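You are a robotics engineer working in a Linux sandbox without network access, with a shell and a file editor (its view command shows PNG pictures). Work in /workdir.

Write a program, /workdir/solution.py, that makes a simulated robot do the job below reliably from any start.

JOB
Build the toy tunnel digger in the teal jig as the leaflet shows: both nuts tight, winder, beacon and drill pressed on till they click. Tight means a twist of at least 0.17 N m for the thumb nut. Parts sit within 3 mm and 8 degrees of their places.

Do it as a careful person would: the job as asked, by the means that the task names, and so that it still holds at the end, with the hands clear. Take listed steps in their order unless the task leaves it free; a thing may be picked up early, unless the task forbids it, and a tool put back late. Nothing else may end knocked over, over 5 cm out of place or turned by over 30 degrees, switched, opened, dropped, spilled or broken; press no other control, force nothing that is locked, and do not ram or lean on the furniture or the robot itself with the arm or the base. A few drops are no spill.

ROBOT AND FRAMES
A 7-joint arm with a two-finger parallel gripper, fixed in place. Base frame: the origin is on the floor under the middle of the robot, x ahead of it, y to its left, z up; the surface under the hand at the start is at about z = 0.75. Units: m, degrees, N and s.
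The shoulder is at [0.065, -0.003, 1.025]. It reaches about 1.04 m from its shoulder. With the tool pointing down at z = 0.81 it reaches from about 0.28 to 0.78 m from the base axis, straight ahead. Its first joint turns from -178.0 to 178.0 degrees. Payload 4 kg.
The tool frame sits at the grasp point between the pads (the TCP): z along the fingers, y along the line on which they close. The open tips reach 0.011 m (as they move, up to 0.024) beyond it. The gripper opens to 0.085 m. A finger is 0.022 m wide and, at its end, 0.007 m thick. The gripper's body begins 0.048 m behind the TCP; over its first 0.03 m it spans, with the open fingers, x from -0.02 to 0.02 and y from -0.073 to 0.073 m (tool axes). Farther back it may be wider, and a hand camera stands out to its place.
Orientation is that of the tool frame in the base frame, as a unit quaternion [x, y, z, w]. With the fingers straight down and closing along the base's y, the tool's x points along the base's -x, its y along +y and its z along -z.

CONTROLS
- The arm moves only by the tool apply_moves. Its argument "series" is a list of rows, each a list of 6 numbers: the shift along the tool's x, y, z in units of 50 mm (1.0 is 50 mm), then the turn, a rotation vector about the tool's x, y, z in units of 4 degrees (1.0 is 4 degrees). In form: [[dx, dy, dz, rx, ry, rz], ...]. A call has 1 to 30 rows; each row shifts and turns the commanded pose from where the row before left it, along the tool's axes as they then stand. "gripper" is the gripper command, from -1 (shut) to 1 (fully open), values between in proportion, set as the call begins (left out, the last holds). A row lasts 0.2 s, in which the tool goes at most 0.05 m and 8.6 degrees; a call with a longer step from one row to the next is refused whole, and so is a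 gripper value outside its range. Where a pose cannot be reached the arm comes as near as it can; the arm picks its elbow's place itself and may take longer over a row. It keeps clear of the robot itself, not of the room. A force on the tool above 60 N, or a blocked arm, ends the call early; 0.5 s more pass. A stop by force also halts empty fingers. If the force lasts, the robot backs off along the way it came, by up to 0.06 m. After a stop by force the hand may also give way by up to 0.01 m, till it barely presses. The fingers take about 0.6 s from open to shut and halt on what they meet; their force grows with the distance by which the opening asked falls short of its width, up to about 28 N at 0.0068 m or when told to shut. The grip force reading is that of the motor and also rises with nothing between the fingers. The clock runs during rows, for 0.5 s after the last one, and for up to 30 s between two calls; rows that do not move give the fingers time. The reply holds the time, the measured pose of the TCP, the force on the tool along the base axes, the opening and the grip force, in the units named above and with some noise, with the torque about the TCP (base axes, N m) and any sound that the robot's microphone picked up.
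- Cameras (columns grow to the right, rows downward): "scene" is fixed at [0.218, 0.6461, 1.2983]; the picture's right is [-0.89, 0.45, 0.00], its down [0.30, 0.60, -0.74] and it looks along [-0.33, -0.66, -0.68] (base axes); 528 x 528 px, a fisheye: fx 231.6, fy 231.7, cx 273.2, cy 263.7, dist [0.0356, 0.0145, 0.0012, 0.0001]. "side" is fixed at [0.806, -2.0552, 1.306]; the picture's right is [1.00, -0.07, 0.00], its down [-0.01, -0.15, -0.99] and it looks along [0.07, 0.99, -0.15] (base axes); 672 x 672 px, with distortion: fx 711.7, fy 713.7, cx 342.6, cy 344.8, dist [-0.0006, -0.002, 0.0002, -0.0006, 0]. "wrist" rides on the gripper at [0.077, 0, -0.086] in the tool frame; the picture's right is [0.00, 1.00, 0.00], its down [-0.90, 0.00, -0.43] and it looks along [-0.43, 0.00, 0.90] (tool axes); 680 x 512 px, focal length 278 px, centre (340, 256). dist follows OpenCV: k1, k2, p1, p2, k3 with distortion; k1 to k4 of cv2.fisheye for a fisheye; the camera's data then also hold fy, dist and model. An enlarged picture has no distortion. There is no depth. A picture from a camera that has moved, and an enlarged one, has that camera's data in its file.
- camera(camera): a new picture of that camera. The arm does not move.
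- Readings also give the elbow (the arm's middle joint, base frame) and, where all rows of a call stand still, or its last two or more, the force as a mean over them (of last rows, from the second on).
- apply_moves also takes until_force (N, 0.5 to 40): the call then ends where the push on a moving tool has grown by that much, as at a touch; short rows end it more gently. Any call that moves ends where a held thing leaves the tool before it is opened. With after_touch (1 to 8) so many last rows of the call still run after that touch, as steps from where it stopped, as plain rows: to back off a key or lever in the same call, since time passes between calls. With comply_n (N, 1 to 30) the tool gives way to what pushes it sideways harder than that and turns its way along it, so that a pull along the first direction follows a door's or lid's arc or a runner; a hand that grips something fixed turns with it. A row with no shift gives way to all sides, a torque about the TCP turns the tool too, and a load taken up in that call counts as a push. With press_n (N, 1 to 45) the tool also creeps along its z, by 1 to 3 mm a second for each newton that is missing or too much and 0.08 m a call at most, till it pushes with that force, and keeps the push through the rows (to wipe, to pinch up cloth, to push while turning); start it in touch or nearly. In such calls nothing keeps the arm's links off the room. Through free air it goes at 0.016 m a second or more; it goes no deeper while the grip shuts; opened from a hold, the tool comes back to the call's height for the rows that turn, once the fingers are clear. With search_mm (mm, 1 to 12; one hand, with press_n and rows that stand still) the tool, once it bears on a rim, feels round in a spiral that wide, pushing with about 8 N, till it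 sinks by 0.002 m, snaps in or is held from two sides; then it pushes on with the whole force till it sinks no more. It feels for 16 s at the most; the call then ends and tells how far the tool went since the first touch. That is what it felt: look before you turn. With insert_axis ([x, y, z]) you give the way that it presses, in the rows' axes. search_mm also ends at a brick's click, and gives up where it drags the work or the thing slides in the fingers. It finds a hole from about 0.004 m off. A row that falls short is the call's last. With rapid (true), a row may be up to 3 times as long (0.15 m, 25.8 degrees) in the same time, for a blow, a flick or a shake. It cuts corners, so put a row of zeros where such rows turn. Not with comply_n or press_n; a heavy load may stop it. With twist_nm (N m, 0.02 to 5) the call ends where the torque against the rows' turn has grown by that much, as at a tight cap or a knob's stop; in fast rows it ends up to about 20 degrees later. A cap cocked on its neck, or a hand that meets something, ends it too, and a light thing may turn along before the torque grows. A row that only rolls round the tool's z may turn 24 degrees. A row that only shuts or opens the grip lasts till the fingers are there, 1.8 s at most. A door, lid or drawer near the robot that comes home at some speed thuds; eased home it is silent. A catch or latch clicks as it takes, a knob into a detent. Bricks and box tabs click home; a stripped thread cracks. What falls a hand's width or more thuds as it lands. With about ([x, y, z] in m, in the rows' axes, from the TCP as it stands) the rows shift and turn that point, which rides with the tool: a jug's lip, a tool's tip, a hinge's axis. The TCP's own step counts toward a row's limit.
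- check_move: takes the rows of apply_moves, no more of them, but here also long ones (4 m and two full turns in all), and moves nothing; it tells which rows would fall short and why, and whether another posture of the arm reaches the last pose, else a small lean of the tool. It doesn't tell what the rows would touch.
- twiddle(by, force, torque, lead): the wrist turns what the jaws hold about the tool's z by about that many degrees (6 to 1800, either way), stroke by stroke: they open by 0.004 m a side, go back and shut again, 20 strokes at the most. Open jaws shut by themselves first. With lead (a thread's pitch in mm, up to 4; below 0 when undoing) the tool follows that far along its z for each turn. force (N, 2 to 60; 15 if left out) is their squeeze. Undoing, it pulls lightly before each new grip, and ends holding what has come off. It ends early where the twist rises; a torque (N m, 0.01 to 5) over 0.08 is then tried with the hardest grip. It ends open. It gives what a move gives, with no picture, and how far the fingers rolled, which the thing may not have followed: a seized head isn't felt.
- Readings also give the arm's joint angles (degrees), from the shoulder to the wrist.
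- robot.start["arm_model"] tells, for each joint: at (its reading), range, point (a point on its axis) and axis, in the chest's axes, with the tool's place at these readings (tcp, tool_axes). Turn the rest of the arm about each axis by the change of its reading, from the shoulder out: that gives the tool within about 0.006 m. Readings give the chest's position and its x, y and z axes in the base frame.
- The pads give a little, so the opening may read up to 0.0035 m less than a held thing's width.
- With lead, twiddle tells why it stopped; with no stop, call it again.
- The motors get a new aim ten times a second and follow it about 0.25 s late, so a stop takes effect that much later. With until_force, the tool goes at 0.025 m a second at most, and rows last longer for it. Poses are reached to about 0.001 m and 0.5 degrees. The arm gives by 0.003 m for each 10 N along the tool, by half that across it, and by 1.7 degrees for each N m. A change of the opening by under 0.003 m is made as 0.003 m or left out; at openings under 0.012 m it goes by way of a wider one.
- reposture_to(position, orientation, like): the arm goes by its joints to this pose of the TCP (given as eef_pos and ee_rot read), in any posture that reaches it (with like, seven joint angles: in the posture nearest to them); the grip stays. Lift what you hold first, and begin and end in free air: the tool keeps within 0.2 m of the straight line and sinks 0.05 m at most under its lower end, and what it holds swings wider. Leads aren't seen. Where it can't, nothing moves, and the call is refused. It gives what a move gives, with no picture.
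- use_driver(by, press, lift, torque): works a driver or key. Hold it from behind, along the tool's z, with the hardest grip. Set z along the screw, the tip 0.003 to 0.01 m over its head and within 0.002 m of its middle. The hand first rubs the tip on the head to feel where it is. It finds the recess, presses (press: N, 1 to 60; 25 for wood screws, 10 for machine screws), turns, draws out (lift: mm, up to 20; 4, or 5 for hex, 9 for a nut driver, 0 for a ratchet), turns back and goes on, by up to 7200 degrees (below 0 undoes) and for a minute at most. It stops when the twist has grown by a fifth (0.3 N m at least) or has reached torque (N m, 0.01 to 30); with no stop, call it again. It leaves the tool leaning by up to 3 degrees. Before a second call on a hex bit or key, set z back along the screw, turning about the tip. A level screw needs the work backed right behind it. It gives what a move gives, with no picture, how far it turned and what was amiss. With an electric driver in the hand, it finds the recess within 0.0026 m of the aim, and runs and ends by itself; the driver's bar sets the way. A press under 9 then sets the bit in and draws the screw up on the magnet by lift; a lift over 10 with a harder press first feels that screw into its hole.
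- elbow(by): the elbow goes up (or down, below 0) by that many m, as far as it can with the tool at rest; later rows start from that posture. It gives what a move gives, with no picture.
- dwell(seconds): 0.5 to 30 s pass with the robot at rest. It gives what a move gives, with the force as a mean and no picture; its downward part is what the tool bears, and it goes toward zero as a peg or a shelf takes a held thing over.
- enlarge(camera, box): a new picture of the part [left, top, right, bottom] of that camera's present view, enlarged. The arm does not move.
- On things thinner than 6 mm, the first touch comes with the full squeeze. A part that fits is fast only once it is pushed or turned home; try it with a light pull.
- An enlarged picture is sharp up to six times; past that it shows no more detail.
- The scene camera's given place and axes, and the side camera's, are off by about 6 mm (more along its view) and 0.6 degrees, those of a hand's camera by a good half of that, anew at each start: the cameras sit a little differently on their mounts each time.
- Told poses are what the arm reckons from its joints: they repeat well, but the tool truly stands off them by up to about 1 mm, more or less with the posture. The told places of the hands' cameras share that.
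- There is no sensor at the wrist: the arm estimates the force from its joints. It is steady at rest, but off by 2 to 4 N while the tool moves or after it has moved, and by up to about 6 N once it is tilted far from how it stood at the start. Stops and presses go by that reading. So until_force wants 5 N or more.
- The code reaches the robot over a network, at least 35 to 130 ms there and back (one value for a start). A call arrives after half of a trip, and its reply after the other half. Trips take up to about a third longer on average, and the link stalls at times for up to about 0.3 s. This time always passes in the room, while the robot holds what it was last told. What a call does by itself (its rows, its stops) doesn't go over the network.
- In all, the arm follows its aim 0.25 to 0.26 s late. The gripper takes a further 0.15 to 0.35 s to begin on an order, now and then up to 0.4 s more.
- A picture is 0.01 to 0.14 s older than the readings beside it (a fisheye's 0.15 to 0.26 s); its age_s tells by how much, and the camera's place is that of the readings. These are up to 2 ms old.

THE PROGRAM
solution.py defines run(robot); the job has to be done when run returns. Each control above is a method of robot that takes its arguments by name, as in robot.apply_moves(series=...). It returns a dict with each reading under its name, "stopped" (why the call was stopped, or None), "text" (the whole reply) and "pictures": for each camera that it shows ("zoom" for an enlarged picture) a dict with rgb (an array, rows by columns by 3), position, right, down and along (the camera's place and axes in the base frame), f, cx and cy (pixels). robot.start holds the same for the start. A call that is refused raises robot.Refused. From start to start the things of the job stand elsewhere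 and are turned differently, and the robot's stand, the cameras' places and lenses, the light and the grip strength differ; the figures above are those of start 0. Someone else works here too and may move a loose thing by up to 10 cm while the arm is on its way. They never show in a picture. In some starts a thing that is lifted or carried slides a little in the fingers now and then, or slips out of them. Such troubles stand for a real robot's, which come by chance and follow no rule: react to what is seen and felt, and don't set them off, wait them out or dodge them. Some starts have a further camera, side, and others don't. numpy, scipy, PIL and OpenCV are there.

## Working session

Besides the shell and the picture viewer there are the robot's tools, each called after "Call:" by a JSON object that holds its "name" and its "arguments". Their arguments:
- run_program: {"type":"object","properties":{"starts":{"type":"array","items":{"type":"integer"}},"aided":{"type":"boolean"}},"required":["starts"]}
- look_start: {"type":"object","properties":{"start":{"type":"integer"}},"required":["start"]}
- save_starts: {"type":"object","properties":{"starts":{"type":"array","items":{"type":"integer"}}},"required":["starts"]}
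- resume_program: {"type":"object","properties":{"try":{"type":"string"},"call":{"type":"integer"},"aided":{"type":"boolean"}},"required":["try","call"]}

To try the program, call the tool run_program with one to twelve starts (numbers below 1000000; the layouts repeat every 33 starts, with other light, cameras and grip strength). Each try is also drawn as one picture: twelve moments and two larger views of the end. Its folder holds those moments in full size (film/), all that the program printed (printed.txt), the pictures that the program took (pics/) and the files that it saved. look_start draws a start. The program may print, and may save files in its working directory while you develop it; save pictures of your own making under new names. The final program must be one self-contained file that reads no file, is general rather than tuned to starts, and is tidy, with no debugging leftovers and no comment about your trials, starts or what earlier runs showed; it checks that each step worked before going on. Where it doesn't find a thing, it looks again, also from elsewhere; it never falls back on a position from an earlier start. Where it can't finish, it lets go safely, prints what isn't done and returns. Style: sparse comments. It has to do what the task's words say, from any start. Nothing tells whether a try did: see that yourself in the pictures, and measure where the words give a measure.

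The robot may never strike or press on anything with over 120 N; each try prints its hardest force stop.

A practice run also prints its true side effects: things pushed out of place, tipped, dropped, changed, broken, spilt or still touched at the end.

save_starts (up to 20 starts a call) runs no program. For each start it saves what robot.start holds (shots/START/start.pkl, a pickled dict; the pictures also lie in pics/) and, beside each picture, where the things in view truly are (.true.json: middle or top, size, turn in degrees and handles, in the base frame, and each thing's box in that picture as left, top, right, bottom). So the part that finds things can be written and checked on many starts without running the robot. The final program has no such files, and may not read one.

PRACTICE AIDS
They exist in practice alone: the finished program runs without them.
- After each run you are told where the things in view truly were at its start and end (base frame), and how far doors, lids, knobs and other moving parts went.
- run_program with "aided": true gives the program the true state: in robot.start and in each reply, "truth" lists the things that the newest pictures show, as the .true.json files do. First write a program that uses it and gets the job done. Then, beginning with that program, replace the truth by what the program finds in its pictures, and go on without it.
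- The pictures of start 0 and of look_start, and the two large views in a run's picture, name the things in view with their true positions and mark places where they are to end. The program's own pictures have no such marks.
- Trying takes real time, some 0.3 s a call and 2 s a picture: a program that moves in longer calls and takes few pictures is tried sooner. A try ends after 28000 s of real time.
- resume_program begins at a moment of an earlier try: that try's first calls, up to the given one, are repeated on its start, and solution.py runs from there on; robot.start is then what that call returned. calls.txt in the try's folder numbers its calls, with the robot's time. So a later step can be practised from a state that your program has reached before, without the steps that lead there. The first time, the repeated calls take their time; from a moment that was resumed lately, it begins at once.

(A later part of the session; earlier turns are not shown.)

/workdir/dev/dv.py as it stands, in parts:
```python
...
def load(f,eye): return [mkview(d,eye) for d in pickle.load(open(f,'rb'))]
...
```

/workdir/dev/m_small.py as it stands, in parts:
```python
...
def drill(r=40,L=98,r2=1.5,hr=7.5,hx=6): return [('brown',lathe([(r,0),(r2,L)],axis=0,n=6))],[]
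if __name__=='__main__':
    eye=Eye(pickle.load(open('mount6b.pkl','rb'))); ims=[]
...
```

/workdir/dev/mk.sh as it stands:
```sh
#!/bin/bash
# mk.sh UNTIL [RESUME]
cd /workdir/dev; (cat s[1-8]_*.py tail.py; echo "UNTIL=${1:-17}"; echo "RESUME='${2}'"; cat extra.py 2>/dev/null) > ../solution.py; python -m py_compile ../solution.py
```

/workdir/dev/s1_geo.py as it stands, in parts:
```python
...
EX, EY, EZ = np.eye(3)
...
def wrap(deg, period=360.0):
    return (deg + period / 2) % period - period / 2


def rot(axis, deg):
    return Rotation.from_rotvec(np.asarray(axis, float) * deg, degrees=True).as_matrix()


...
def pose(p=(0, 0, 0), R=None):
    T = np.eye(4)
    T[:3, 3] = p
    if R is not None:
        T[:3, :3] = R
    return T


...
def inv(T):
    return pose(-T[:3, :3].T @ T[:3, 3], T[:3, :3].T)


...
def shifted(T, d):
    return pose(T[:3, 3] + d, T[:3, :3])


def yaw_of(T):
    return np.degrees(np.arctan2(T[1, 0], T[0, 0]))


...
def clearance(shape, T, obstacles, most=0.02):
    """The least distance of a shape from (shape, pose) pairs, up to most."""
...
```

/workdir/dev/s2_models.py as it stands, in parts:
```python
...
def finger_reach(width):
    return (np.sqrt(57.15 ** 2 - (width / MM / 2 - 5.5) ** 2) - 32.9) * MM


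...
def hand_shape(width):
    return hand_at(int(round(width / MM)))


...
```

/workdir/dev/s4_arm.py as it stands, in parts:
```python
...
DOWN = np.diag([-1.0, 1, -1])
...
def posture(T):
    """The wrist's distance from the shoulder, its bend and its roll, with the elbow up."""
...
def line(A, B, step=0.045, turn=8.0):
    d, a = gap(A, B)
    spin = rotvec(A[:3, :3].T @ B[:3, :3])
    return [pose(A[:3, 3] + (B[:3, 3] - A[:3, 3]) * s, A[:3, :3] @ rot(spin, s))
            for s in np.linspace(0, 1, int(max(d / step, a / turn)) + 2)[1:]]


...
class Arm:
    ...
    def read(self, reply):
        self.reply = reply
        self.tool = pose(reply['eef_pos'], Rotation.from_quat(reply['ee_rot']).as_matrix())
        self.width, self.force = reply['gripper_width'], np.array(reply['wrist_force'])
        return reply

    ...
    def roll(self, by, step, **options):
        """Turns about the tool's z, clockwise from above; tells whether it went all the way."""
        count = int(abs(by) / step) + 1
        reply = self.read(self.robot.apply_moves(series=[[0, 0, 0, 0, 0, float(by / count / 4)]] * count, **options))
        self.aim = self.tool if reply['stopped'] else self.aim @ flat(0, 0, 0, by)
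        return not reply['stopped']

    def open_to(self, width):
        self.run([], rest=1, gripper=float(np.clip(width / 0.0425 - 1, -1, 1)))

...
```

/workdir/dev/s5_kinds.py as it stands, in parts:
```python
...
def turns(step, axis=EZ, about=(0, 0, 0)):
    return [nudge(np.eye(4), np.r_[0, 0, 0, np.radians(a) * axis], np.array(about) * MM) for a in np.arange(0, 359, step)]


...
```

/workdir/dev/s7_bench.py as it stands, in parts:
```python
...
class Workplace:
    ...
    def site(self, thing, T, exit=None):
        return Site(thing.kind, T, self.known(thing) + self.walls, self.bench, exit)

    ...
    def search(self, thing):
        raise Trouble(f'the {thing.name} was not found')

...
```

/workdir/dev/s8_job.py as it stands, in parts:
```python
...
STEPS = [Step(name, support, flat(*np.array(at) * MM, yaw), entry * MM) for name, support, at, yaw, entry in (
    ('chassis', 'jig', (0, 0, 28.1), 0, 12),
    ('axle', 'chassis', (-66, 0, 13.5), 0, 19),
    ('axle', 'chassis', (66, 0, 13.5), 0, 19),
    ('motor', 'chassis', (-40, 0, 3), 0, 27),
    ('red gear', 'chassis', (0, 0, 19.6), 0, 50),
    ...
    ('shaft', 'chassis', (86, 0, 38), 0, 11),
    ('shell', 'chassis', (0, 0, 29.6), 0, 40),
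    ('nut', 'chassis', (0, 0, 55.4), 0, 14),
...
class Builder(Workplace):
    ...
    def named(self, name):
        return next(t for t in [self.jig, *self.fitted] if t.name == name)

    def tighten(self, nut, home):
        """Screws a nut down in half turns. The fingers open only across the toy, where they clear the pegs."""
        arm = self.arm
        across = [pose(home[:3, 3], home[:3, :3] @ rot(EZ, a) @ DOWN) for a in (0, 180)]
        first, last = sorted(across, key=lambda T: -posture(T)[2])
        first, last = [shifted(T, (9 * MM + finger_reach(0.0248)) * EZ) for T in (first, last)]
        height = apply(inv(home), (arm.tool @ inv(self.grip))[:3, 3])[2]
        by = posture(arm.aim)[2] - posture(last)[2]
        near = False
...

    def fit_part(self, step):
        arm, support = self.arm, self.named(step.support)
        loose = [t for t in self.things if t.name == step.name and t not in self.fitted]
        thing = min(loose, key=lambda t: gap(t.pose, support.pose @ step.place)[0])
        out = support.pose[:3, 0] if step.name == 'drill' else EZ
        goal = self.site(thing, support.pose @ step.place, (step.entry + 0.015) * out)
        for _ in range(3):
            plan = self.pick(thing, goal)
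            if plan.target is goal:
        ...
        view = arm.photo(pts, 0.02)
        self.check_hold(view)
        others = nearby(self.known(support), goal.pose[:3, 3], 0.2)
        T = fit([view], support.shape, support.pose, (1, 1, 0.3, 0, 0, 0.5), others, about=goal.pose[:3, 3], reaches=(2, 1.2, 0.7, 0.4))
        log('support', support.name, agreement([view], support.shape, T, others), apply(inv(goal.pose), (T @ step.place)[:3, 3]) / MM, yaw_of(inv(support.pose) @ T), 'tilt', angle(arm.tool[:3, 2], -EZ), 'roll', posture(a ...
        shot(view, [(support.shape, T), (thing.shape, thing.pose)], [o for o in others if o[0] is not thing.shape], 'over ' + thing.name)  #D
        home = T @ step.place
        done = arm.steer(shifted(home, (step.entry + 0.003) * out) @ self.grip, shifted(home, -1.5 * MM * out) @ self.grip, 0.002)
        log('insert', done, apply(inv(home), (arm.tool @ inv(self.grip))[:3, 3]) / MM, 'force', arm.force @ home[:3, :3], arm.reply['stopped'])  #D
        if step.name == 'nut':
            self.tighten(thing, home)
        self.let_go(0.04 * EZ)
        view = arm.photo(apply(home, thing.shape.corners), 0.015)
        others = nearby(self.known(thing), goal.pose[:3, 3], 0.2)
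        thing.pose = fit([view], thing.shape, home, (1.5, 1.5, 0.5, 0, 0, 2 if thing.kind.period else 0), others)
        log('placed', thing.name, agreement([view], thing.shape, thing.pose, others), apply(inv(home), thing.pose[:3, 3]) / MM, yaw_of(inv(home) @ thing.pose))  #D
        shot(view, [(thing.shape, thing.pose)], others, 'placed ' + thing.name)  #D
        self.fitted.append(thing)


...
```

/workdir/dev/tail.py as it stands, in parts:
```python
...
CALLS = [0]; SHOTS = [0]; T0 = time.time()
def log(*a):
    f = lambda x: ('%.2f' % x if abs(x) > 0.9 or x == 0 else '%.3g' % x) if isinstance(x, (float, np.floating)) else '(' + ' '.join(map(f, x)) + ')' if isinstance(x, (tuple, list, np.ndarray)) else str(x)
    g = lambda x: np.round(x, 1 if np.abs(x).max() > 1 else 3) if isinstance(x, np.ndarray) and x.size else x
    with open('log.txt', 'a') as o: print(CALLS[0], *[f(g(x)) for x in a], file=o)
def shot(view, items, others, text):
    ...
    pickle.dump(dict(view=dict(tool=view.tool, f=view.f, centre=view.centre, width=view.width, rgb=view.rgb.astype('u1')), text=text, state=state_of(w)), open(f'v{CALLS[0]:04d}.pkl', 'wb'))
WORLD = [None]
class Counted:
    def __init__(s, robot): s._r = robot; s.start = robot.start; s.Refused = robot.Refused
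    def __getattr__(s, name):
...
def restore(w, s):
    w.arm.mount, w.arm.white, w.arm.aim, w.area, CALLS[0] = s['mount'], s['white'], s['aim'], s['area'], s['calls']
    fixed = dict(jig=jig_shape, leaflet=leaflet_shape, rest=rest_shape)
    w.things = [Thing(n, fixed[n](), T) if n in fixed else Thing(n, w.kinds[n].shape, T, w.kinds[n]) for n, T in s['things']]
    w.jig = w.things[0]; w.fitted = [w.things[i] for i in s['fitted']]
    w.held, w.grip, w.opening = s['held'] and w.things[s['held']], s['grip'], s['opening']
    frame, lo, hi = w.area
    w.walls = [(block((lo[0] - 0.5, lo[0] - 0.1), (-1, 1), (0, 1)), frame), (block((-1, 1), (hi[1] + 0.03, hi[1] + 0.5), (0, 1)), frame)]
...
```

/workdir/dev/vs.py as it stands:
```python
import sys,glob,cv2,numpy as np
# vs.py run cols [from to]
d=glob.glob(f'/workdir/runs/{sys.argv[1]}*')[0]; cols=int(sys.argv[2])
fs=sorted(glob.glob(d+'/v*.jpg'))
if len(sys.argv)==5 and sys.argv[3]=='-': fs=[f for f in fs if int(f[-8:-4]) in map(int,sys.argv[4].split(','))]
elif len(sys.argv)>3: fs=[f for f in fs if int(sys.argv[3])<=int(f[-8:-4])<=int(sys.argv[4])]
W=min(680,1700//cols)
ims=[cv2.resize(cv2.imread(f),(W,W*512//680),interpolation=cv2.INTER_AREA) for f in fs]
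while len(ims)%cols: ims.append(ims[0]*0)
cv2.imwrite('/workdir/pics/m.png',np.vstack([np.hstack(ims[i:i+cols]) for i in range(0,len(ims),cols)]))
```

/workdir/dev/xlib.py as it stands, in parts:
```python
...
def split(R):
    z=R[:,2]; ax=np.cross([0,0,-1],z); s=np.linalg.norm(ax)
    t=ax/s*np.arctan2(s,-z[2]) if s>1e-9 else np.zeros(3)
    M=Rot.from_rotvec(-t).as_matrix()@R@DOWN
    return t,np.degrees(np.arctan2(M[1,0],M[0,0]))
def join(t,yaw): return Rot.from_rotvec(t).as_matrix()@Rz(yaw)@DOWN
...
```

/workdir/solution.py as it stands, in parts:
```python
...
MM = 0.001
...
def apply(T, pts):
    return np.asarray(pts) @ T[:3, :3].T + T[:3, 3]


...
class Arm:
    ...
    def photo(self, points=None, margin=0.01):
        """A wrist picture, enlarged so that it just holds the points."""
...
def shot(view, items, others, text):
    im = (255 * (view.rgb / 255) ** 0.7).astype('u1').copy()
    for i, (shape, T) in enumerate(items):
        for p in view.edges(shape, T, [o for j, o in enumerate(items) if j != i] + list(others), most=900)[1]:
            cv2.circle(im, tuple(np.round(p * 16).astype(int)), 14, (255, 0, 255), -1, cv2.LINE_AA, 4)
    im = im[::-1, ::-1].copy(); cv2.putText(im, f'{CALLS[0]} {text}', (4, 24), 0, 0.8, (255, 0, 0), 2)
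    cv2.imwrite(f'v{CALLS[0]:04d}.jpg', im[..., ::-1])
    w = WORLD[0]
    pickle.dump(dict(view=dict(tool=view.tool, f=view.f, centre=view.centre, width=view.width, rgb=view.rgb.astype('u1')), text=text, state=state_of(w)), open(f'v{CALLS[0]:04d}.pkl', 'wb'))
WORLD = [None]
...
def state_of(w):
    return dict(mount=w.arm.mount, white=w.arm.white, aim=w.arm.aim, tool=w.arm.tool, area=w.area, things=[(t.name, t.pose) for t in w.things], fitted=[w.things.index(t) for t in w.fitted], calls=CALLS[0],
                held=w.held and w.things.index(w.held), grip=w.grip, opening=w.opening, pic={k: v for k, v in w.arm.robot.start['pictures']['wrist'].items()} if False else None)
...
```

```bash
cd /workdir/runs; python - <<'EOF'
import re
for l in open('012_start8/replies.txt'):
    n=int(l.split()[0])
    if 169<=n<=184 or 209<=n<=216 or 241<=n<=260:
        print(n,l.split('}')[0].split('{')[1],re.search(r"'joint angles': (\[.*?\])",l).group(1), re.search(r"'clock': ([\d.]+)",l).group(1), re.search(r"'torque': (\[.*?\])",l).group(1))
EOF
cd /workdir/dev; cat > extra.py <<'EOF'
def run(robot):
    w = WORLD[0] = Builder(Counted(robot)); arm = w.arm
    def tz(n=4): 
        v = [arm.read(arm.robot.dwell(seconds=0.5))['torque'][2] for _ in range(n)]
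        return np.round(np.mean(v), 2), np.round(np.std(v), 2)
    arm.run([shifted(arm.aim, -0.002 * EZ)])
    log('open', tz(8)); arm.open_to(0); log('shut', tz(8), arm.width, arm.reply['grasp_force']); y0 = yaw_of(arm.tool)
    for k in range(14):
        arm.roll(5 if k < 10 else 10, 6); txt = arm.reply['text'].split('chest axes')[1].split('\n', 1)[1:]
        log('turn', y0 - yaw_of(arm.tool), y0 - yaw_of(arm.aim), tz(), arm.width * 1000, txt)
    arm.open_to(0.035); log('open', tz(8))
EOF
./mk.sh 10
```

```text
169 'series': 29, 'twist_nm': 0.2 [54.0, 46.7, -1.7, 67.9, 1.3, 65.6, 51.3] 297.5 [-0.14, -0.17, 0.23]
170 'series': 1, 'gripper': -0.3176470588235294 [54.0, 46.7, -1.7, 67.9, 1.3, 65.6, 51.3] 298.7 [-0.15, -0.15, 0.21]
171 'series': 1 [54.0, 46.2, -1.8, 67.4, 1.3, 66.6, 51.3] 299.4 [-0.03, -0.14, 0.12]
172 'series': 2 [43.3, 48.6, -24.6, 67.0, 19.8, 68.3, 67.4] 300.4 [-0.09, 0.19, 0.06]
173 'series': 2 [43.4, 49.1, -24.3, 67.6, 19.9, 67.3, 67.1] 301.4 [-0.18, 0.04, 0.09]
174 'series': 1, 'gripper': -0.4988235294117648 [43.4, 49.1, -24.3, 67.5, 19.9, 67.3, 67.1] 302.4 [-0.21, 0.13, 0.08]
175 'series': 13, 'twist_nm': 0.1 [49.7, 47.3, -10.7, 67.8, 8.7, 65.8, 39.9] 303.9 [-0.42, 0.09, 0.21]
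176 'series': 1, 'gripper': -0.3176470588235294 [49.7, 47.3, -10.7, 67.7, 8.7, 65.8, 39.9] 305.1 [-0.46, 0.12, 0.19]
177 'series': 1 [49.7, 46.7, -10.8, 67.2, 8.6, 66.9, 40.0] 305.9 [-0.35, 0.28, 0.0]
178 'series': 2 [37.6, 51.8, -38.4, 66.6, 31.1, 71.3, 60.8] 306.9 [-0.19, 0.14, 0.05]
179 'series': 2 [37.6, 52.3, -38.0, 67.0, 31.1, 70.5, 60.4] 307.9 [-0.13, -0.13, 0.09]
180 'series': 1, 'gripper': -1.0 [37.6, 52.3, -38.0, 67.0, 31.1, 70.5, 60.4] 309.0 [-0.13, -0.08, 0.09]
181 'series': 29, 'twist_nm': 0.2 [40.3, 50.6, -31.4, 67.2, 25.6, 68.8, 35.7] 317.4 [-0.28, -0.24, 0.14]
182 'series': 1, 'gripper': -0.3176470588235294 [40.2, 50.6, -31.4, 67.2, 25.6, 68.9, 35.7] 318.9 [-0.26, -0.24, 0.12]
183 'series': 1 [40.2, 50.1, -31.6, 66.7, 25.3, 69.7, 35.9] 319.7 [-0.25, -0.16, -0.07]
184 'series': 2 [36.9, 52.2, -39.7, 66.6, 32.1, 71.7, 59.9] 320.7 [0.2, -0.28, 0.04]
209 'series': 2 [38.6, 51.5, -35.1, 67.3, 28.5, 69.5, 61.7] 359.3 [-0.37, -0.09, 0.24]
210 'series': 1, 'gripper': -0.4988235294117648 [38.6, 51.5, -35.1, 67.1, 28.5, 69.6, 61.8] 360.7 [-0.41, -0.11, 0.21]
211 'series': 13, 'twist_nm': 0.1 [68.2, 48.1, 27.2, 69.1, -21.7, 67.7, -85.6] 365.0 [0.04, -0.32, 0.11]
212 'series': 1, 'gripper': -0.3176470588235294 [68.1, 48.1, 27.2, 69.1, -21.7, 67.6, -85.7] 366.2 [0.02, -0.3, 0.14]
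213 'series': 1 [68.1, 47.5, 27.3, 68.5, -21.4, 68.7, -86.0] 366.9 [-0.12, -0.26, 0.18]
214 'series': 8 [31.5, 57.9, -56.7, 66.1, 46.4, 77.9, 52.1] 370.2 [-0.1, 0.11, 0.14]
215 'series': 2 [31.5, 58.4, -56.2, 66.8, 46.6, 76.8, 51.7] 371.2 [-0.28, 0.02, 0.17]
216 'series': 1, 'gripper': -0.4988235294117648 [31.6, 58.4, -56.2, 66.8, 46.6, 76.8, 51.7] 372.1 [-0.27, 0.06, 0.18]
241 'series': 7, 'twist_nm': 0.1 [70.7, 49.6, 17.5, 64.1, -14.2, 67.9, -98.6] 412.1 [-0.01, -0.03, 0.18]
242 'series': 1, 'gripper': -0.3176470588235294 [70.7, 49.6, 17.4, 64.1, -14.2, 67.9, -98.6] 413.3 [0.02, -0.04, 0.17]
243 'series': 1 [70.7, 49.1, 17.5, 63.6, -14.1, 68.9, -98.7] 414.0 [-0.13, -0.06, 0.08]
244 'series': 8 [41.6, 59.2, -53.9, 61.6, 45.2, 78.2, 47.3] 417.3 [0.38, 0.08, 0.13]
245 'series': 2 [42.0, 59.6, -53.5, 60.9, 45.0, 78.7, 47.4] 418.3 [0.34, 0.28, 0.19]
246 'series': 1, 'gripper': -0.4988235294117648 [42.0, 59.7, -53.5, 60.8, 44.9, 78.7, 47.5] 419.5 [0.34, 0.29, 0.21]
247 'series': 13, 'twist_nm': 0.1 [74.4, 50.5, 26.2, 63.5, -21.1, 70.5, -94.5] 423.5 [0.06, 0.14, 0.21]
248 'series': 1, 'gripper': -0.3176470588235294 [74.5, 50.6, 26.2, 63.4, -21.1, 70.6, -94.6] 425.0 [0.17, 0.17, 0.18]
249 'series': 1 [74.4, 50.2, 26.3, 62.6, -20.9, 71.7, -94.8] 425.8 [-0.03, 0.16, 0.17]
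250 'series': 8 [42.1, 58.6, -53.0, 61.1, 44.3, 78.7, 47.8] 429.2 [-0.04, -0.03, 0.12]
251 'series': 2 [42.1, 59.1, -52.5, 61.6, 44.4, 77.7, 47.5] 430.1 [0.21, -0.3, 0.24]
252 'series': 1, 'gripper': -0.4988235294117648 [42.2, 59.1, -52.5, 61.4, 44.4, 77.9, 47.6] 431.3 [0.2, -0.26, 0.21]
253 'series': 13, 'twist_nm': 0.1 [65.6, 49.1, 6.6, 63.0, -5.3, 68.2, -42.4] 434.4 [0.06, 0.21, 0.22]
254 'series': 1, 'gripper': -0.3176470588235294 [65.6, 49.1, 6.5, 63.0, -5.3, 68.2, -42.4] 435.6 [0.08, 0.2, 0.24]
255 'series': 1 [65.6, 48.6, 6.6, 62.5, -5.2, 69.2, -42.5] 436.3 [-0.04, 0.2, 0.04]
256 'series': 6 [38.3, 65.0, -69.5, 61.1, 58.4, 85.5, 41.7] 438.5 [0.07, -0.04, 0.17]
257 'series': 2 [38.3, 65.5, -68.9, 61.6, 58.6, 84.6, 41.3] 439.4 [-0.02, -0.12, 0.16]
258 'series': 1, 'gripper': -1.0 [38.3, 65.5, -68.9, 61.6, 58.5, 84.7, 41.3] 440.6 [0.0, -0.06, 0.12]
259 'series': 29, 'twist_nm': 0.2 [39.1, 63.8, -64.8, 61.6, 55.0, 82.7, 14.7] 449.0 [0.07, 0.12, 0.08]
260 'series': 1, 'gripper': -0.3176470588235294 [39.1, 63.7, -64.8, 61.6, 55.0, 82.7, 14.7] 450.2 [0.04, 0.11, 0.05]
```

Call:
{"name": "resume_program", "arguments": {"try": "011_start8", "call": 174}}

```text
start 8: the program ran to its end; ended at 578 s after 97 calls; force stops 0; side effects: none; picture: runs/013_start8/film.png
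truly, at the start (base frame, m): black chassis middle [0.239, 0.674, 0.784], turned -43.0 degrees; wheel axle middle [0.124, 0.643, 0.777], turned -39.0 degrees; wheel axle middle [0.194, 0.584, 0.777], turned -45.0 degrees; white motor middle [0.161, 0.48, 0.782], turned 88.0 degrees; red gear middle [0.051, 0.568, 0.761], turned -156.0 degrees; blue gear middle [0.259, 0.504, 0.761], turned -25.0 degrees; green shaft middle [0.267, 0.404, 0.772], turned 48.0 degrees; yellow shell middle [0.758, 0.341, 0.77], turned -102.0 degrees; exhaust pipe middle [0.345, 0.393, 0.773], turned -47.0 degrees; exhaust pipe middle [0.387, 0.342, 0.773], turned -2.0 degrees; red seat middle [0.546, 0.409, 0.765], turned -55.0 degrees; orange cab middle [0.502, 0.164, 0.774], turned 145.0 degrees; thumb nut middle [0.383, 0.261, 0.757], turned 51.0 degrees; thumb nut middle [0.305, 0.335, 0.757], turned -24.0 degrees; blue beacon middle [0.427, 0.323, 0.76], turned -64.0 degrees; silver winder middle [0.644, 0.157, 0.766], turned -169.0 degrees
truly, at the end (base frame, m): black chassis middle [0.399, 0.484, 0.812], turned -46.0 degrees; wheel axle middle [0.444, 0.436, 0.792], turned -45.0 degrees; wheel axle middle [0.354, 0.532, 0.792], turned -46.0 degrees; white motor middle [0.371, 0.514, 0.814], turned 134.0 degrees; red gear middle [0.399, 0.484, 0.809], turned -129.0 degrees; green shaft middle [0.458, 0.423, 0.816], turned 44.0 degrees; yellow shell middle [0.399, 0.485, 0.828], turned -46.0 degrees; exhaust pipe middle [0.345, 0.393, 0.773], turned -47.0 degrees; exhaust pipe middle [0.387, 0.342, 0.773], turned -2.0 degrees; red seat middle [0.546, 0.409, 0.765], turned -55.0 degrees; orange cab middle [0.502, 0.164, 0.774], turned 145.0 degrees; thumb nut middle [0.383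, 0.261, 0.757], turned 51.0 degrees; thumb nut middle [0.342, 0.543, 0.841], turned -64.0 degrees; blue beacon middle [0.427, 0.323, 0.76], turned -64.0 degrees; silver winder middle [0.644, 0.157, 0.766], turned -169.0 degrees; brown drill middle [0.518, 0.274, 0.768], turned -135.0 degrees
```

```bash
cd /workdir/runs; cat 013*/log.txt | cut -c1-220
```

```text
9 open (0.17 0.00)
18 shut (0.18 0.01) 0.0239 40.00
23 turn 5.04 5.00 (0.09 0.00) 23.90 ()
28 turn 10.10 9.99 (0.18 0.03) 23.90 ()
33 turn 14.75 14.99 (0.24 0.01) 23.90 ()
38 turn 19.72 19.99 (0.2 0.01) 23.90 ()
43 turn 24.51 24.99 (0.27 0.03) 23.90 ()
48 turn 29.61 29.98 (0.34 0.03) 23.90 ()
53 turn 34.45 34.98 (0.29 0.04) 23.90 ()
58 turn 39.28 39.98 (0.34 0.06) 24.50 ()
63 turn 44.43 44.98 (0.34 0.04) 24.80 ()
68 turn 49.48 49.98 (0.38 0.04) 24.80 ()
73 turn 60.07 59.99 (0.2 0.01) 24.80 ()
78 turn 69.98 69.99 (0.17 0.01) 23.90 ()
83 turn 79.48 80.00 (0.45 0.05) 24.50 ()
88 turn 89.45 90.00 (0.28 0.02) 24.80 ()
97 open (0.14 0.01)
```

```bash
cd /workdir/dev; cat > extra.py <<'EOF'
def run(robot):
    w = WORLD[0] = Builder(Counted(robot)); arm = w.arm
    A = arm.aim
    for depth, lim in ((2, 0.2), (2, 0.2), (2, 0.25), (2, 0.3), (2, 0.35), (2, 0.45), (7, 0.3), (7, 0.4), (7, 0.5), (7, 0.7)):
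        arm.run([shifted(A, -depth * MM * EZ)])
        arm.open_to(0); t0 = arm.reply['torque'][2]
        free = arm.roll(70, 12, twist_nm=lim)
        log(depth, lim, 'free', free, yaw_of(A) - yaw_of(arm.tool), t0, arm.reply['torque'][2], arm.width * 1000, [l for l in arm.reply['text'].split('\n') if 'sound' in l or 'crack' in l])
        arm.open_to(0.03)
        v = arm.photo(apply(arm.tool, [(0, 0, 0.02)]), 0.02); shot(v, [], [], 'n')
EOF
./mk.sh 10; python - <<'EOF'
s=open('/workdir/solution.py').read()
s=s.replace("state=state_of(w))","state=None)")
open('/workdir/solution.py','w').write(s)
EOF
```

```text
(no output)
```

Call:
{"name": "resume_program", "arguments": {"try": "011_start8", "call": 174}}

```text
start 8: the program crashed; ended at 482 s after 4 calls; force stops 0; side effects: none; picture: runs/014_start8/film.png
truly, at the start (base frame, m): black chassis middle [0.239, 0.674, 0.784], turned -43.0 degrees; wheel axle middle [0.124, 0.643, 0.777], turned -39.0 degrees; wheel axle middle [0.194, 0.584, 0.777], turned -45.0 degrees; white motor middle [0.161, 0.48, 0.782], turned 88.0 degrees; red gear middle [0.051, 0.568, 0.761], turned -156.0 degrees; blue gear middle [0.259, 0.504, 0.761], turned -25.0 degrees; green shaft middle [0.267, 0.404, 0.772], turned 48.0 degrees; yellow shell middle [0.758, 0.341, 0.77], turned -102.0 degrees; exhaust pipe middle [0.345, 0.393, 0.773], turned -47.0 degrees; exhaust pipe middle [0.387, 0.342, 0.773], turned -2.0 degrees; red seat middle [0.546, 0.409, 0.765], turned -55.0 degrees; orange cab middle [0.502, 0.164, 0.774], turned 145.0 degrees; thumb nut middle [0.383, 0.261, 0.757], turned 51.0 degrees; thumb nut middle [0.305, 0.335, 0.757], turned -24.0 degrees; blue beacon middle [0.427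, 0.323, 0.76], turned -64.0 degrees; silver winder middle [0.644, 0.157, 0.766], turned -169.0 degrees
truly, at the end (base frame, m): black chassis middle [0.399, 0.485, 0.812], turned -45.0 degrees; wheel axle middle [0.446, 0.439, 0.792], turned -44.0 degrees; wheel axle middle [0.353, 0.532, 0.792], turned -44.0 degrees; white motor middle [0.371, 0.514, 0.814], turned 135.0 degrees; green shaft middle [0.46, 0.425, 0.816], turned 45.0 degrees; yellow shell middle [0.399, 0.486, 0.828], turned -45.0 degrees; exhaust pipe middle [0.345, 0.393, 0.773], turned -47.0 degrees; exhaust pipe middle [0.387, 0.342, 0.773], turned -2.0 degrees; red seat middle [0.546, 0.409, 0.765], turned -55.0 degrees; orange cab middle [0.502, 0.164, 0.774], turned 145.0 degrees; thumb nut middle [0.383, 0.261, 0.757], turned 51.0 degrees; thumb nut middle [0.341, 0.543, 0.841], turned -51.0 degrees; blue beacon middle [0.427, 0.323, 0.76], turned -64.0 degrees; silver winder middle [0.644, 0.157, 0.766], turned -169.0 degrees; brown drill middle [0.518, 0.274, 0.768], turned -135.0 degrees; shaft rest middle [0.255, 0.415, 0.762], turned -43.0 degrees
Traceback (most recent call last):
  File "solution.py", line 1354, in run
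    v = arm.photo(apply(arm.tool, [(0, 0, 0.02)]), 0.02); shot(v, [], [], 'n')
  File "solution.py", line 750, in photo
    whole = self.robot.start['pictures']['wrist']
            ~~~~~~~~~~~~~~~~~~~~~~~~~~~~^^^^^^^^^
KeyError: 'wrist'
```

```bash
cd /workdir/runs; cat 014*/log.txt | cut -c1-220
```

```text
3 2 0.2 free False 23.92 0.12 0.07 23.60 ()
```

```bash
cd /workdir/dev; sed -i '/arm.photo/d' extra.py; ./mk.sh 10
```

```text
(no output)
```

Call:
{"name": "resume_program", "arguments": {"try": "011_start8", "call": 174}}

```text
start 8: the program ran to its end; ended at 527 s after 40 calls; force stops 0; side effects: none; picture: runs/015_start8/film.png
truly, at the start (base frame, m): black chassis middle [0.239, 0.674, 0.784], turned -43.0 degrees; wheel axle middle [0.124, 0.643, 0.777], turned -39.0 degrees; wheel axle middle [0.194, 0.584, 0.777], turned -45.0 degrees; white motor middle [0.161, 0.48, 0.782], turned 88.0 degrees; red gear middle [0.051, 0.568, 0.761], turned -156.0 degrees; blue gear middle [0.259, 0.504, 0.761], turned -25.0 degrees; green shaft middle [0.267, 0.404, 0.772], turned 48.0 degrees; yellow shell middle [0.758, 0.341, 0.77], turned -102.0 degrees; exhaust pipe middle [0.345, 0.393, 0.773], turned -47.0 degrees; exhaust pipe middle [0.387, 0.342, 0.773], turned -2.0 degrees; red seat middle [0.546, 0.409, 0.765], turned -55.0 degrees; orange cab middle [0.502, 0.164, 0.774], turned 145.0 degrees; thumb nut middle [0.383, 0.261, 0.757], turned 51.0 degrees; thumb nut middle [0.305, 0.335, 0.757], turned -24.0 degrees; blue beacon middle [0.427, 0.323, 0.76], turned -64.0 degrees; silver winder middle [0.644, 0.157, 0.766], turned -169.0 degrees
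truly, at the end (base frame, m): black chassis middle [0.399, 0.484, 0.812], turned -46.0 degrees; wheel axle middle [0.444, 0.436, 0.792], turned -46.0 degrees; wheel axle middle [0.354, 0.532, 0.792], turned -46.0 degrees; white motor middle [0.371, 0.513, 0.814], turned 134.0 degrees; red gear middle [0.399, 0.484, 0.809], turned -129.0 degrees; green shaft middle [0.458, 0.423, 0.816], turned 44.0 degrees; yellow shell middle [0.4, 0.485, 0.828], turned -46.0 degrees; exhaust pipe middle [0.345, 0.393, 0.773], turned -47.0 degrees; exhaust pipe middle [0.387, 0.342, 0.773], turned -2.0 degrees; red seat middle [0.546, 0.409, 0.765], turned -55.0 degrees; orange cab middle [0.502, 0.164, 0.774], turned 145.0 degrees; thumb nut middle [0.383, 0.261, 0.757], turned 51.0 degrees; thumb nut middle [0.343, 0.543, 0.841], turned -64.0 degrees; blue beacon middle [0.427, 0.323, 0.76], turned -64.0 degrees; silver winder middle [0.644, 0.157, 0.766], turned -169.0 degrees; brown drill middle [0.518, 0.274, 0.768], turned -135.0 degrees
```

```bash
cd /workdir/runs; cat 015*/log.txt | cut -c1-220
```

```text
3 2 0.2 free False 24.15 0.1 0.1 23.90 ()
7 2 0.2 free False 4.17 0.21 0.1 24.80 ()
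11 2 0.25 free False 37.08 0.27 0.06 23.90 ()
15 2 0.3 free False 4.53 0.18 0.22 23.90 ()
19 2 0.35 free False 4.28 0.21 0.22 23.90 ()
23 2 0.45 free False 6.74 0.11 0.1 24.50 ()
27 7 0.3 free False 4.78 0.17 0.2 24.50 ()
31 7 0.4 free False 6.74 0.24 0.12 24.50 ()
35 7 0.5 free True 70.20 0.37 0.19 23.90 ()
39 7 0.7 free True 69.98 0.09 0.18 23.90 ()
```

```bash
cd /workdir/dev; rm extra.py; python - <<'EOF'
s=open('s8_job.py').read()
a=s.index('    def tighten'); b=s.index('    def fit_part')
s=s[:a]+'''    def tighten(self, home, height):
        """Screws a nut down in half turns. The fingers open only across the toy, where they clear the pegs."""
        arm, stiff = self.arm, 0
        across = [pose(home[:3, 3] + (9 * MM + finger_reach(0.0248)) * EZ, home[:3, :3] @ rot(EZ, a) @ DOWN) for a in (0, 180)]
        first, last = sorted(across, key=lambda T: -posture(T)[2])
        by = posture(arm.aim)[2] - posture(last)[2]
        for stroke in range(30):
            start = yaw_of(arm.aim)
            free = arm.roll(by, 14, twist_nm=0.25)
            turned = wrap(start - yaw_of(arm.aim) - 90) + 90
            height = max(height - turned / 360 * MM, 0)
            log('stroke', stroke, free, turned, 'h', height / MM, 'at', apply(inv(home), arm.tool[:3, 3]) / MM, 'w', arm.width / MM, 'F', arm.force, arm.reply['joint angles'][2], extra(arm.reply)[60:])  #D
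            stiff = stiff + 1 if not free and turned < 45 else 0
            if stiff == 3:
                break
            arm.open_to(0.029)
            arm.run([shifted(arm.aim, 0.008 * EZ)])
            arm.roll(-(wrap(yaw_of(first) - yaw_of(arm.aim) - 90) + 90), 14)
            arm.run([shifted(first, (height + 0.004) * EZ), shifted(first, height * EZ)])
            arm.open_to(0)
            by = 180
        self.grip, self.opening = inv(home) @ arm.tool, 0.029

'''+s[b:]
s=s.replace('''            self.tighten(thing, home)
''','''            self.tighten(home, apply(inv(home), (arm.tool @ inv(self.grip))[:3, 3])[2])
        if step.name in ('winder', 'beacon', 'drill'):
            for force in (10, 16, 24):
                done = arm.run(line(arm.aim, shifted(arm.aim, -0.025 * out), 0.0015), until_force=force)
                log('press', force, done, apply(inv(home), (arm.tool @ inv(self.grip))[:3, 3]) / MM, 'force', arm.force @ home[:3, :3], extra(arm.reply))  #D
            shot(arm.photo(apply(home, thing.shape.corners), 0.015), [(thing.shape, arm.tool @ inv(self.grip))], [], 'pressed')  #D
''')
s=s.replace("arm.force @ home[:3, :3], arm.reply['stopped'])","arm.force @ home[:3, :3], extra(arm.reply)[120:])")
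s=s.replace("(0, 0, 29.6), 0, 40","(0, 0, 30), 0, 40")
open('s8_job.py','w').write(s)
s=open('tail.py').read()
s=s.replace("WORLD = [None]","""WORLD = [None]
def extra(r): return ' | '.join(r['text'].split('chest axes')[1].split('\\n')[1:])""")
open('tail.py','w').write(s)
EOF
./mk.sh 17 /workdir/runs/010_start8/state8.pkl
```

```text
(no output)
```

Call:
{"name": "resume_program", "arguments": {"try": "010_start8", "call": 151}}

```text
start 8: the program ran to its end; ended at 693 s after 257 calls; force stops 0; side effects: none; picture: runs/016_start8/film.png
truly, at the start (base frame, m): black chassis middle [0.239, 0.674, 0.784], turned -43.0 degrees; wheel axle middle [0.124, 0.643, 0.777], turned -39.0 degrees; wheel axle middle [0.194, 0.584, 0.777], turned -45.0 degrees; white motor middle [0.161, 0.48, 0.782], turned 88.0 degrees; red gear middle [0.051, 0.568, 0.761], turned -156.0 degrees; blue gear middle [0.259, 0.504, 0.761], turned -25.0 degrees; green shaft middle [0.267, 0.404, 0.772], turned 48.0 degrees; yellow shell middle [0.758, 0.341, 0.77], turned -102.0 degrees; exhaust pipe middle [0.345, 0.393, 0.773], turned -47.0 degrees; exhaust pipe middle [0.387, 0.342, 0.773], turned -2.0 degrees; red seat middle [0.546, 0.409, 0.765], turned -55.0 degrees; orange cab middle [0.502, 0.164, 0.774], turned 145.0 degrees; thumb nut middle [0.383, 0.261, 0.757], turned 51.0 degrees; thumb nut middle [0.305, 0.335, 0.757], turned -24.0 degrees; blue beacon middle [0.427, 0.323, 0.76], turned -64.0 degrees; silver winder middle [0.644, 0.157, 0.766], turned -169.0 degrees
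truly, at the end (base frame, m): black chassis middle [0.399, 0.484, 0.812], turned -44.0 degrees; wheel axle middle [0.447, 0.438, 0.792], turned -43.0 degrees; wheel axle middle [0.352, 0.53, 0.792], turned -43.0 degrees; green shaft middle [0.462, 0.425, 0.816], turned 46.0 degrees; yellow shell middle [0.399, 0.484, 0.828], turned -44.0 degrees; exhaust pipe middle [0.425, 0.483, 0.857], turned 29.0 degrees; exhaust pipe middle [0.399, 0.457, 0.857], turned 92.0 degrees; red seat middle [0.44, 0.444, 0.849], turned -44.0 degrees; orange cab middle [0.439, 0.444, 0.858], turned 136.0 degrees; thumb nut middle [0.34, 0.541, 0.847], turned -85.0 degrees; thumb nut middle [0.399, 0.484, 0.841], turned 32.0 degrees; blue beacon middle [0.439, 0.444, 0.886], turned -30.0 degrees; silver winder middle [0.371, 0.511, 0.851], turned -45.0 degrees; brown drill middle [0.518, 0.274, 0.768], turned -135.0 degrees; leaflet middle [0.536, 0.606, 0.883], turned -46.0 degrees; shaft rest middle [0.255, 0.415, 0.762], turned -43.0 degrees
most recent call last):
  File "solution.py", line 1336, in run
    w.fit_part(STEPS[k])
    ~~~~~~~~~~^^^^^^^^^^
  File "solution.py", line 1247, in fit_part
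    plan = self.pick(thing, goal)
  File "solution.py", line 1130, in pick
    plan = self.plan(thing, goal)
  File "solution.py", line 1123, in plan
    raise Trouble(f'no grip on the {thing.name}')
<run_path>.Trouble: no grip on the drill
```

```bash
cd /workdir/runs; cat 016*/log.txt | grep -v steer | sed 's/stopped in row [0-9]*: the force on the tool changed by as much as was asked; the commanded pose now lies on the row.s line, as far along as the tool got/STOP/' | cut -c1-200
```

```text
151 === step 8 nut clock 264.10 real 0.698
151 plan nut 1.23 0.00 0.0155 1.22 True tilt 0.00 roll 6.21
154 inspect nut 0.648 150 moved (-0.193 -0.286 0.224) 5.36e-09
157 grip nut off (-0.237 -0.291 -0.111) width 24.80 of 24.80
160 hold 0.712 132 (0.581 -0.447 -0.408) (0.566 0.378 0.106) free (0.873 -0.513 -0.769) (0.375 0.229 0.608) width 24.80
160 support chassis (0.00 0) (-0.099 0.234 0.00) -0.000379 tilt 0.256 roll 79.92
162 insert False (-0.00 0.6 6.20) force (-0.9 0.2 1.90) as far along as the tool got
163 stroke 0 True 179.44 h 5.72 at (-0.1 0.9 35.50) w 24.80 F (-3.10 1.80 -0.5) 36.10 
169 stroke 1 True 180.00 h 5.22 at (0.1 -0.2 38.30) w 24.80 F (0.8 0.3 -1.00) 29.30 
175 stroke 2 True 180.00 h 4.72 at (-0.4 0.2 37.50) w 24.50 F (-0.3 2.00 1.80) 25.50 
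181 stroke 3 True 180.00 h 4.22 at (-0.2 -0.00 37.20) w 23.90 F (2.40 2.00 0.4) 24.30 
187 stroke 4 True 180.00 h 3.72 at (0.3 0.2 36.60) w 23.90 F (-0.7 -0.6 0.3) 24.70 
193 stroke 5 True 180.00 h 3.22 at (-0.1 0.1 35.90) w 23.90 F (2.40 3.00 1.10) 29.10 
199 stroke 6 True 180.00 h 2.72 at (-0.1 0.2 35.30) w 23.90 F (2.10 2.20 0.5) 25.50 
205 stroke 7 True 180.00 h 2.22 at (-0.00 0.3 35.10) w 23.60 F (1.80 0.8 -0.8) 24.20 
211 stroke 8 True 180.00 h 1.72 at (-0.00 0.2 34.80) w 23.60 F (-0.1 0.9 -0.2) 24.80 
217 stroke 9 True 180.00 h 1.22 at (0.1 0.3 33.90) w 23.60 F (0.6 0.00 -0.5) 27.00 
223 stroke 10 True 180.00 h 0.723 at (-0.1 0.1 33.60) w 23.60 F (1.60 0.6 0.4) 22.30 
229 stroke 11 True 180.00 h 0.223 at (-0.4 -0.00 33.10) w 23.60 F (1.60 2.90 -2.50) 23.90 
235 stroke 12 False 31.87 h 0.135 at (0.2 0.3 33.10) w 23.90 F (-0.4 0.2 1.40) -14.70 ommanded pose is now the measured one
241 stroke 13 False 5.42 h 0.12 at (-0.8 1.00 33.10) w 24.80 F (0.4 -0.7 0.3) -19.30 ommanded pose is now the measured one
247 stroke 14 False 5.93 h 0.103 at (-0.5 0.6 33.20) w 24.80 F (0.4 -1.20 1.10) -18.00 ommanded pose is now the measured one
251 placed nut (0.871 118) (-0.67 0.281 0.368) -5.52e-11
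251 === step 9 nut clock 442.50 real 219.89
251 plan nut 0.543 0.00 0.0152 0.528 True tilt 0.00 roll 6.09
254 inspect nut 0.622 153 moved (-0.336 -0.142 0.141) 6.25e-09
257 grip nut off (-0.305 -0.166 0.548) width 23.90 of 24.80
260 hold 0.742 111 (-0.032 0.107 -0.657) (0.063 -0.207 0.166) free (0.2 0.2 -1.10) (0.112 -0.062 0.247) width 23.90
260 support chassis (0.00 0) (-0.111 -0.038 -0.00) 0.000402 tilt 0.162 roll -17.28
262 insert False (-0.3 -0.9 11.90) force (-0.072 -0.495 -0.1) as far along as the tool got
263 stroke 0 True 89.98 h 11.69 at (-0.6 -0.9 41.10) w 23.90 F (-1.40 -1.00 1.00) 22.50 
269 stroke 1 True 180.00 h 11.19 at (-0.1 0.3 44.70) w 0.00 F (0.8 -0.6 1.40) 24.90 
275 stroke 2 True 180.00 h 10.69 at (1.00 1.00 44.30) w 0.00 F (0.1 -0.3 -0.2) 35.80 
281 stroke 3 True 180.00 h 10.19 at (-0.00 0.3 43.20) w 0.00 F (-1.70 -1.10 -0.8) 33.80 
287 stroke 4 True 180.00 h 9.69 at (0.7 1.00 43.20) w 0.00 F (1.80 0.8 1.70) 28.30 
293 stroke 5 False 23.60 h 9.62 at (0.4 0.8 43.20) w 0.00 F (0.1 0.9 3.20) -11.70 d pose is now the measured one
299 stroke 6 False 30.32 h 9.54 at (0.6 1.00 43.10) w 0.00 F (-1.10 0.7 3.00) -8.30 d pose is now the measured one
305 stroke 7 False 33.09 h 9.45 at (-0.4 0.1 43.00) w 0.00 F (0.9 1.50 4.30) -5.90 d pose is now the measured one
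309 placed nut (0.118 118) (-0.375 -0.107 0.039) -1.17e-10
309 === step 10 winder clock 532.50 real 296.72
309 plan winder 0.513 0.00 0.00872 0.504 True tilt 0.00 roll -3.49
312 inspect winder 0.804 189 moved (-0.581 -0.295 -0.048) 0.569
315 grip winder off (0.289 -0.382 0.858) width 4.70 of 4.80
319 hold 0.559 75 (0.423 -0.305 0.092) (0.545 0.262 -0.204) free (-0.6 -0.6 1.90) (0.256 0.528 -0.433) width 4.70
319 support motor (0.0303 13) (0.221 -0.716 -0.00) 0.00155 tilt 0.115 roll 76.64
321 insert True (-0.4 0.6 2.10) force (0.1 -0.1 4.00) 
322 press 10 False (-0.475 0.634 0.853) force (1.30 -0.00 -1.30) heard: snap | STOP
323 press 16 False (-0.473 0.898 0.553) force (1.60 -0.1 0.00) STOP
324 press 24 False (-0.4 1.20 0.6) force (1.60 -0.5 0.2) STOP
329 placed winder (0.798 168) (-0.397 0.388 0.487) -0.439
329 === step 11 seat clock 566.20 real 332.23
329 plan seat 3.14 0.00 1.07 2.07 True tilt 0.00 roll 85.14
332 inspect seat 0.784 156 moved (-0.456 -0.97 -0.652) 0.573
335 grip seat off (-0.1 -0.2 1.40) width 23.90 of 24.00
338 hold 0.599 101 (-0.177 -0.755 -0.076) (0.385 0.635 0.691) free (-0.4 -1.10 0.2) (0.07 0.63 0.739) width 23.90
338 support shell (0.773 197) (-0.48 -0.712 -0.47) 0.526 tilt 0.256 roll 85.87
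340 insert False (-0.6 0.4 4.30) force (1.70 0.7 1.00) as far along as the tool got
344 placed seat (0.422 131) (0.825 0.58 -0.676) 0.133
344 === step 12 cab clock 588.20 real 356.16
344 plan cab 0.861 0.00 0.0863 0.774 True tilt 0.00 roll 34.50
347 inspect cab 0.741 242 moved (-0.24 -0.008 0.32) 0.327
350 grip cab off (0.249 0.03 0.223) width 44.00 of 44.00
353 hold 0.663 232 (0.038 0.286 -0.749) (0.395 0.393 0.082) free (0.074 0.293 -0.809) (0.414 0.385 0.09) width 44.00
353 support shell (0.625 289) (0.496 0.306 -0.576) 0.579 tilt 0.115 roll -4.24
355 insert False (0.1 0.4 5.50) force (1.00 -1.60 1.40)  as far along as the tool got
359 placed cab (0.779 217) (-0.509 -0.335 -0.97) 0.59
359 === step 13 beacon clock 614.40 real 387.63
359 plan beacon 1.27 0.00 0.0883 1.18 True tilt 0.00 roll -26.31
362 inspect beacon 0.785 80 moved (-0.586 -0.836 0.115) 6.01e-09
365 grip beacon off (-0.115 -0.437 0.517) width 17.70 of 18.00
368 hold 0.812 47 (-0.442 0.102 -0.482) (-0.101 0.95 0.004) free (-0.543 0.105 -0.521) (-0.1 1.40 0.1) width 17.70
368 support cab (0.767 152) (0.248 -0.197 -0.183) 0.0172 tilt 0.115 roll -3.17
370 insert True (0.1 -0.3 1.60) force (0.9 -1.20 6.00) 
371 press 10 False (-0.036 0.429 0.835) force (1.20 0.00 2.30) heard: snap | STOP
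372 press 16 False (0.009 0.167 0.94) force (1.10 -0.1 1.60) STOP
373 press 24 False (0.1 0.6 -1.70) force (0.852 0.121 0.5) STOP
378 placed beacon (0.648 80) (0.82 -0.849 0.863) 3.1e-10
378 === step 14 pipe clock 645.10 real 428.91
378 plan pipe 1.09 0.00 0.0147 1.08 True tilt 0.00 roll 5.89
381 inspect pipe 0.852 204 moved (-0.227 -0.229 0.333) 3.36e-08
384 grip pipe off (-0.434 -0.502 -0.093) width 13.30 of 14.00
387 hold 0.68 125 (0.858 -0.768 0.005) (0.584 0.323 -0.151) free (1.20 -0.8 -0.4) (0.68 0.125 0.031) width 13.30
387 support shell (0.702 126) (-0.4 -1.20 -0.1) 0.24 tilt 0.324 roll 82.81
389 insert True (-0.056 -0.275 -0.548) force (1.50 -3.00 0.8) 
393 placed pipe (0.864 182) (0.008 -0.56 0.398) -8.87e-10
393 === step 15 pipe clock 667.90 real 452.83
393 plan pipe 0.97 0.00 0.00329 0.97 True tilt 0.00 roll -1.32
396 inspect pipe 0.844 204 moved (-0.128 -0.274 0.259) 2.92e-08
399 grip pipe off (-0.005 0.729 -0.781) width 13.90 of 14.00
402 hold 0.678 139 (0.626 -0.97 -0.456) (-0.242 0.383 -0.304) free (1.20 -1.00 -1.10) (-0.3 0.1 -1.20) width 13.90
402 support shell (0.415 84) (0.4 -1.30 0.00) 0.797 tilt 0.472 roll 81.90
404 insert True (-0.122 0.25 0.251) force (-1.00 2.10 -0.8) 
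408 placed pipe (0.873 204) (-0.97 -0.638 0.376) 1.28e-09
408 === step 16 drill clock 692.50 real 477.42
408 Traceback (most recent call last):
  File "solution.py", line 1336, in run
    w.fit_part(STEPS[k])
    ~~~~~~~~~~^^^^^^^^^^
  File "solution.py", line 1247, in fit_part
    plan = self.pick(thing, goal)
  File "solution.py", line 1130, in pick
    plan = self.plan(thing, goal)
  File "solution.py", line 1123, in plan
    raise Trouble(f'no grip on the {thing.name}')
<run_path>.Trouble: no grip on the drill
```

```bash
cd /workdir/dev; python vs.py 016_start8 4 - 260,319,325,329,338,344,353,359,368,378,387,408; cat > t4.py <<'EOF'
from dv import *
exec(open('tail.py').read().split('def run(')[0].replace("with open('log.txt', 'a') as o: print(CALLS[0], *[f(g(x)) for x in a], file=o)","print(*[f(g(x)) for x in a])"))
class R: start=dict(eef_pos=[.3,.3,1],ee_rot=[0,1,0,0],gripper_width=.05,wrist_force=[0,0,0])
def world(f):
    w=Builder(R()); s=pickle.load(open(f,'rb')); s=s.get('state',s); restore(w,s); w.arm.tool=s['tool']; return w
if __name__=='__main__':
    w=world('../runs/016_start8/state16.pkl'); d=[t for t in w.things if t.name=='drill'][0]
    goal=w.site(d,w.named('shaft').pose@STEPS[16].place,0.04*w.jig.pose[:3,0]); src=w.site(d,d.pose)
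    for i,g in enumerate(d.kind.grips):
        print(i,src.strains[i],src.stance(i).cost,goal.strains[i],goal.stance(i).cost, clearance(hand_shape(g.width+.014),g.tool,[(d.shape,np.eye(4))]))
EOF
python t4.py
```

```text
0 [ inf  inf  inf  inf  inf 1.54] inf [inf inf inf inf inf inf] inf -0.0005340362919515618
1 [0.61  inf  inf  inf  inf 1.43] inf [inf inf inf inf inf inf] inf -0.0005340362919515618
2 [inf inf inf inf inf inf] inf [inf inf inf inf inf inf] inf -0.00025805142136755416
3 [0.7 inf inf inf inf inf] inf [inf inf inf inf inf inf] inf -0.00025805142136755416
4 [inf inf inf inf inf inf] inf [inf inf inf inf inf inf] inf 0.0002180082998627722
5 [0.8 inf inf inf inf inf] inf [0.59  inf  inf  inf  inf  inf] inf 0.0002180082998627722
6 [inf inf inf inf inf inf] inf [inf inf inf inf inf inf] inf 0.0008691332935687746
7 [0.92  inf  inf  inf  inf  inf] inf [0.67  inf  inf  inf  inf  inf] inf 0.0008691332935687746
8 [ inf  inf  inf  inf  inf 1.17] inf [inf inf inf inf inf inf] inf -0.0010884778025855996
9 [ inf  inf  inf  inf  inf 1.07] inf [inf inf inf inf inf inf] inf -0.0010884778025855996
```

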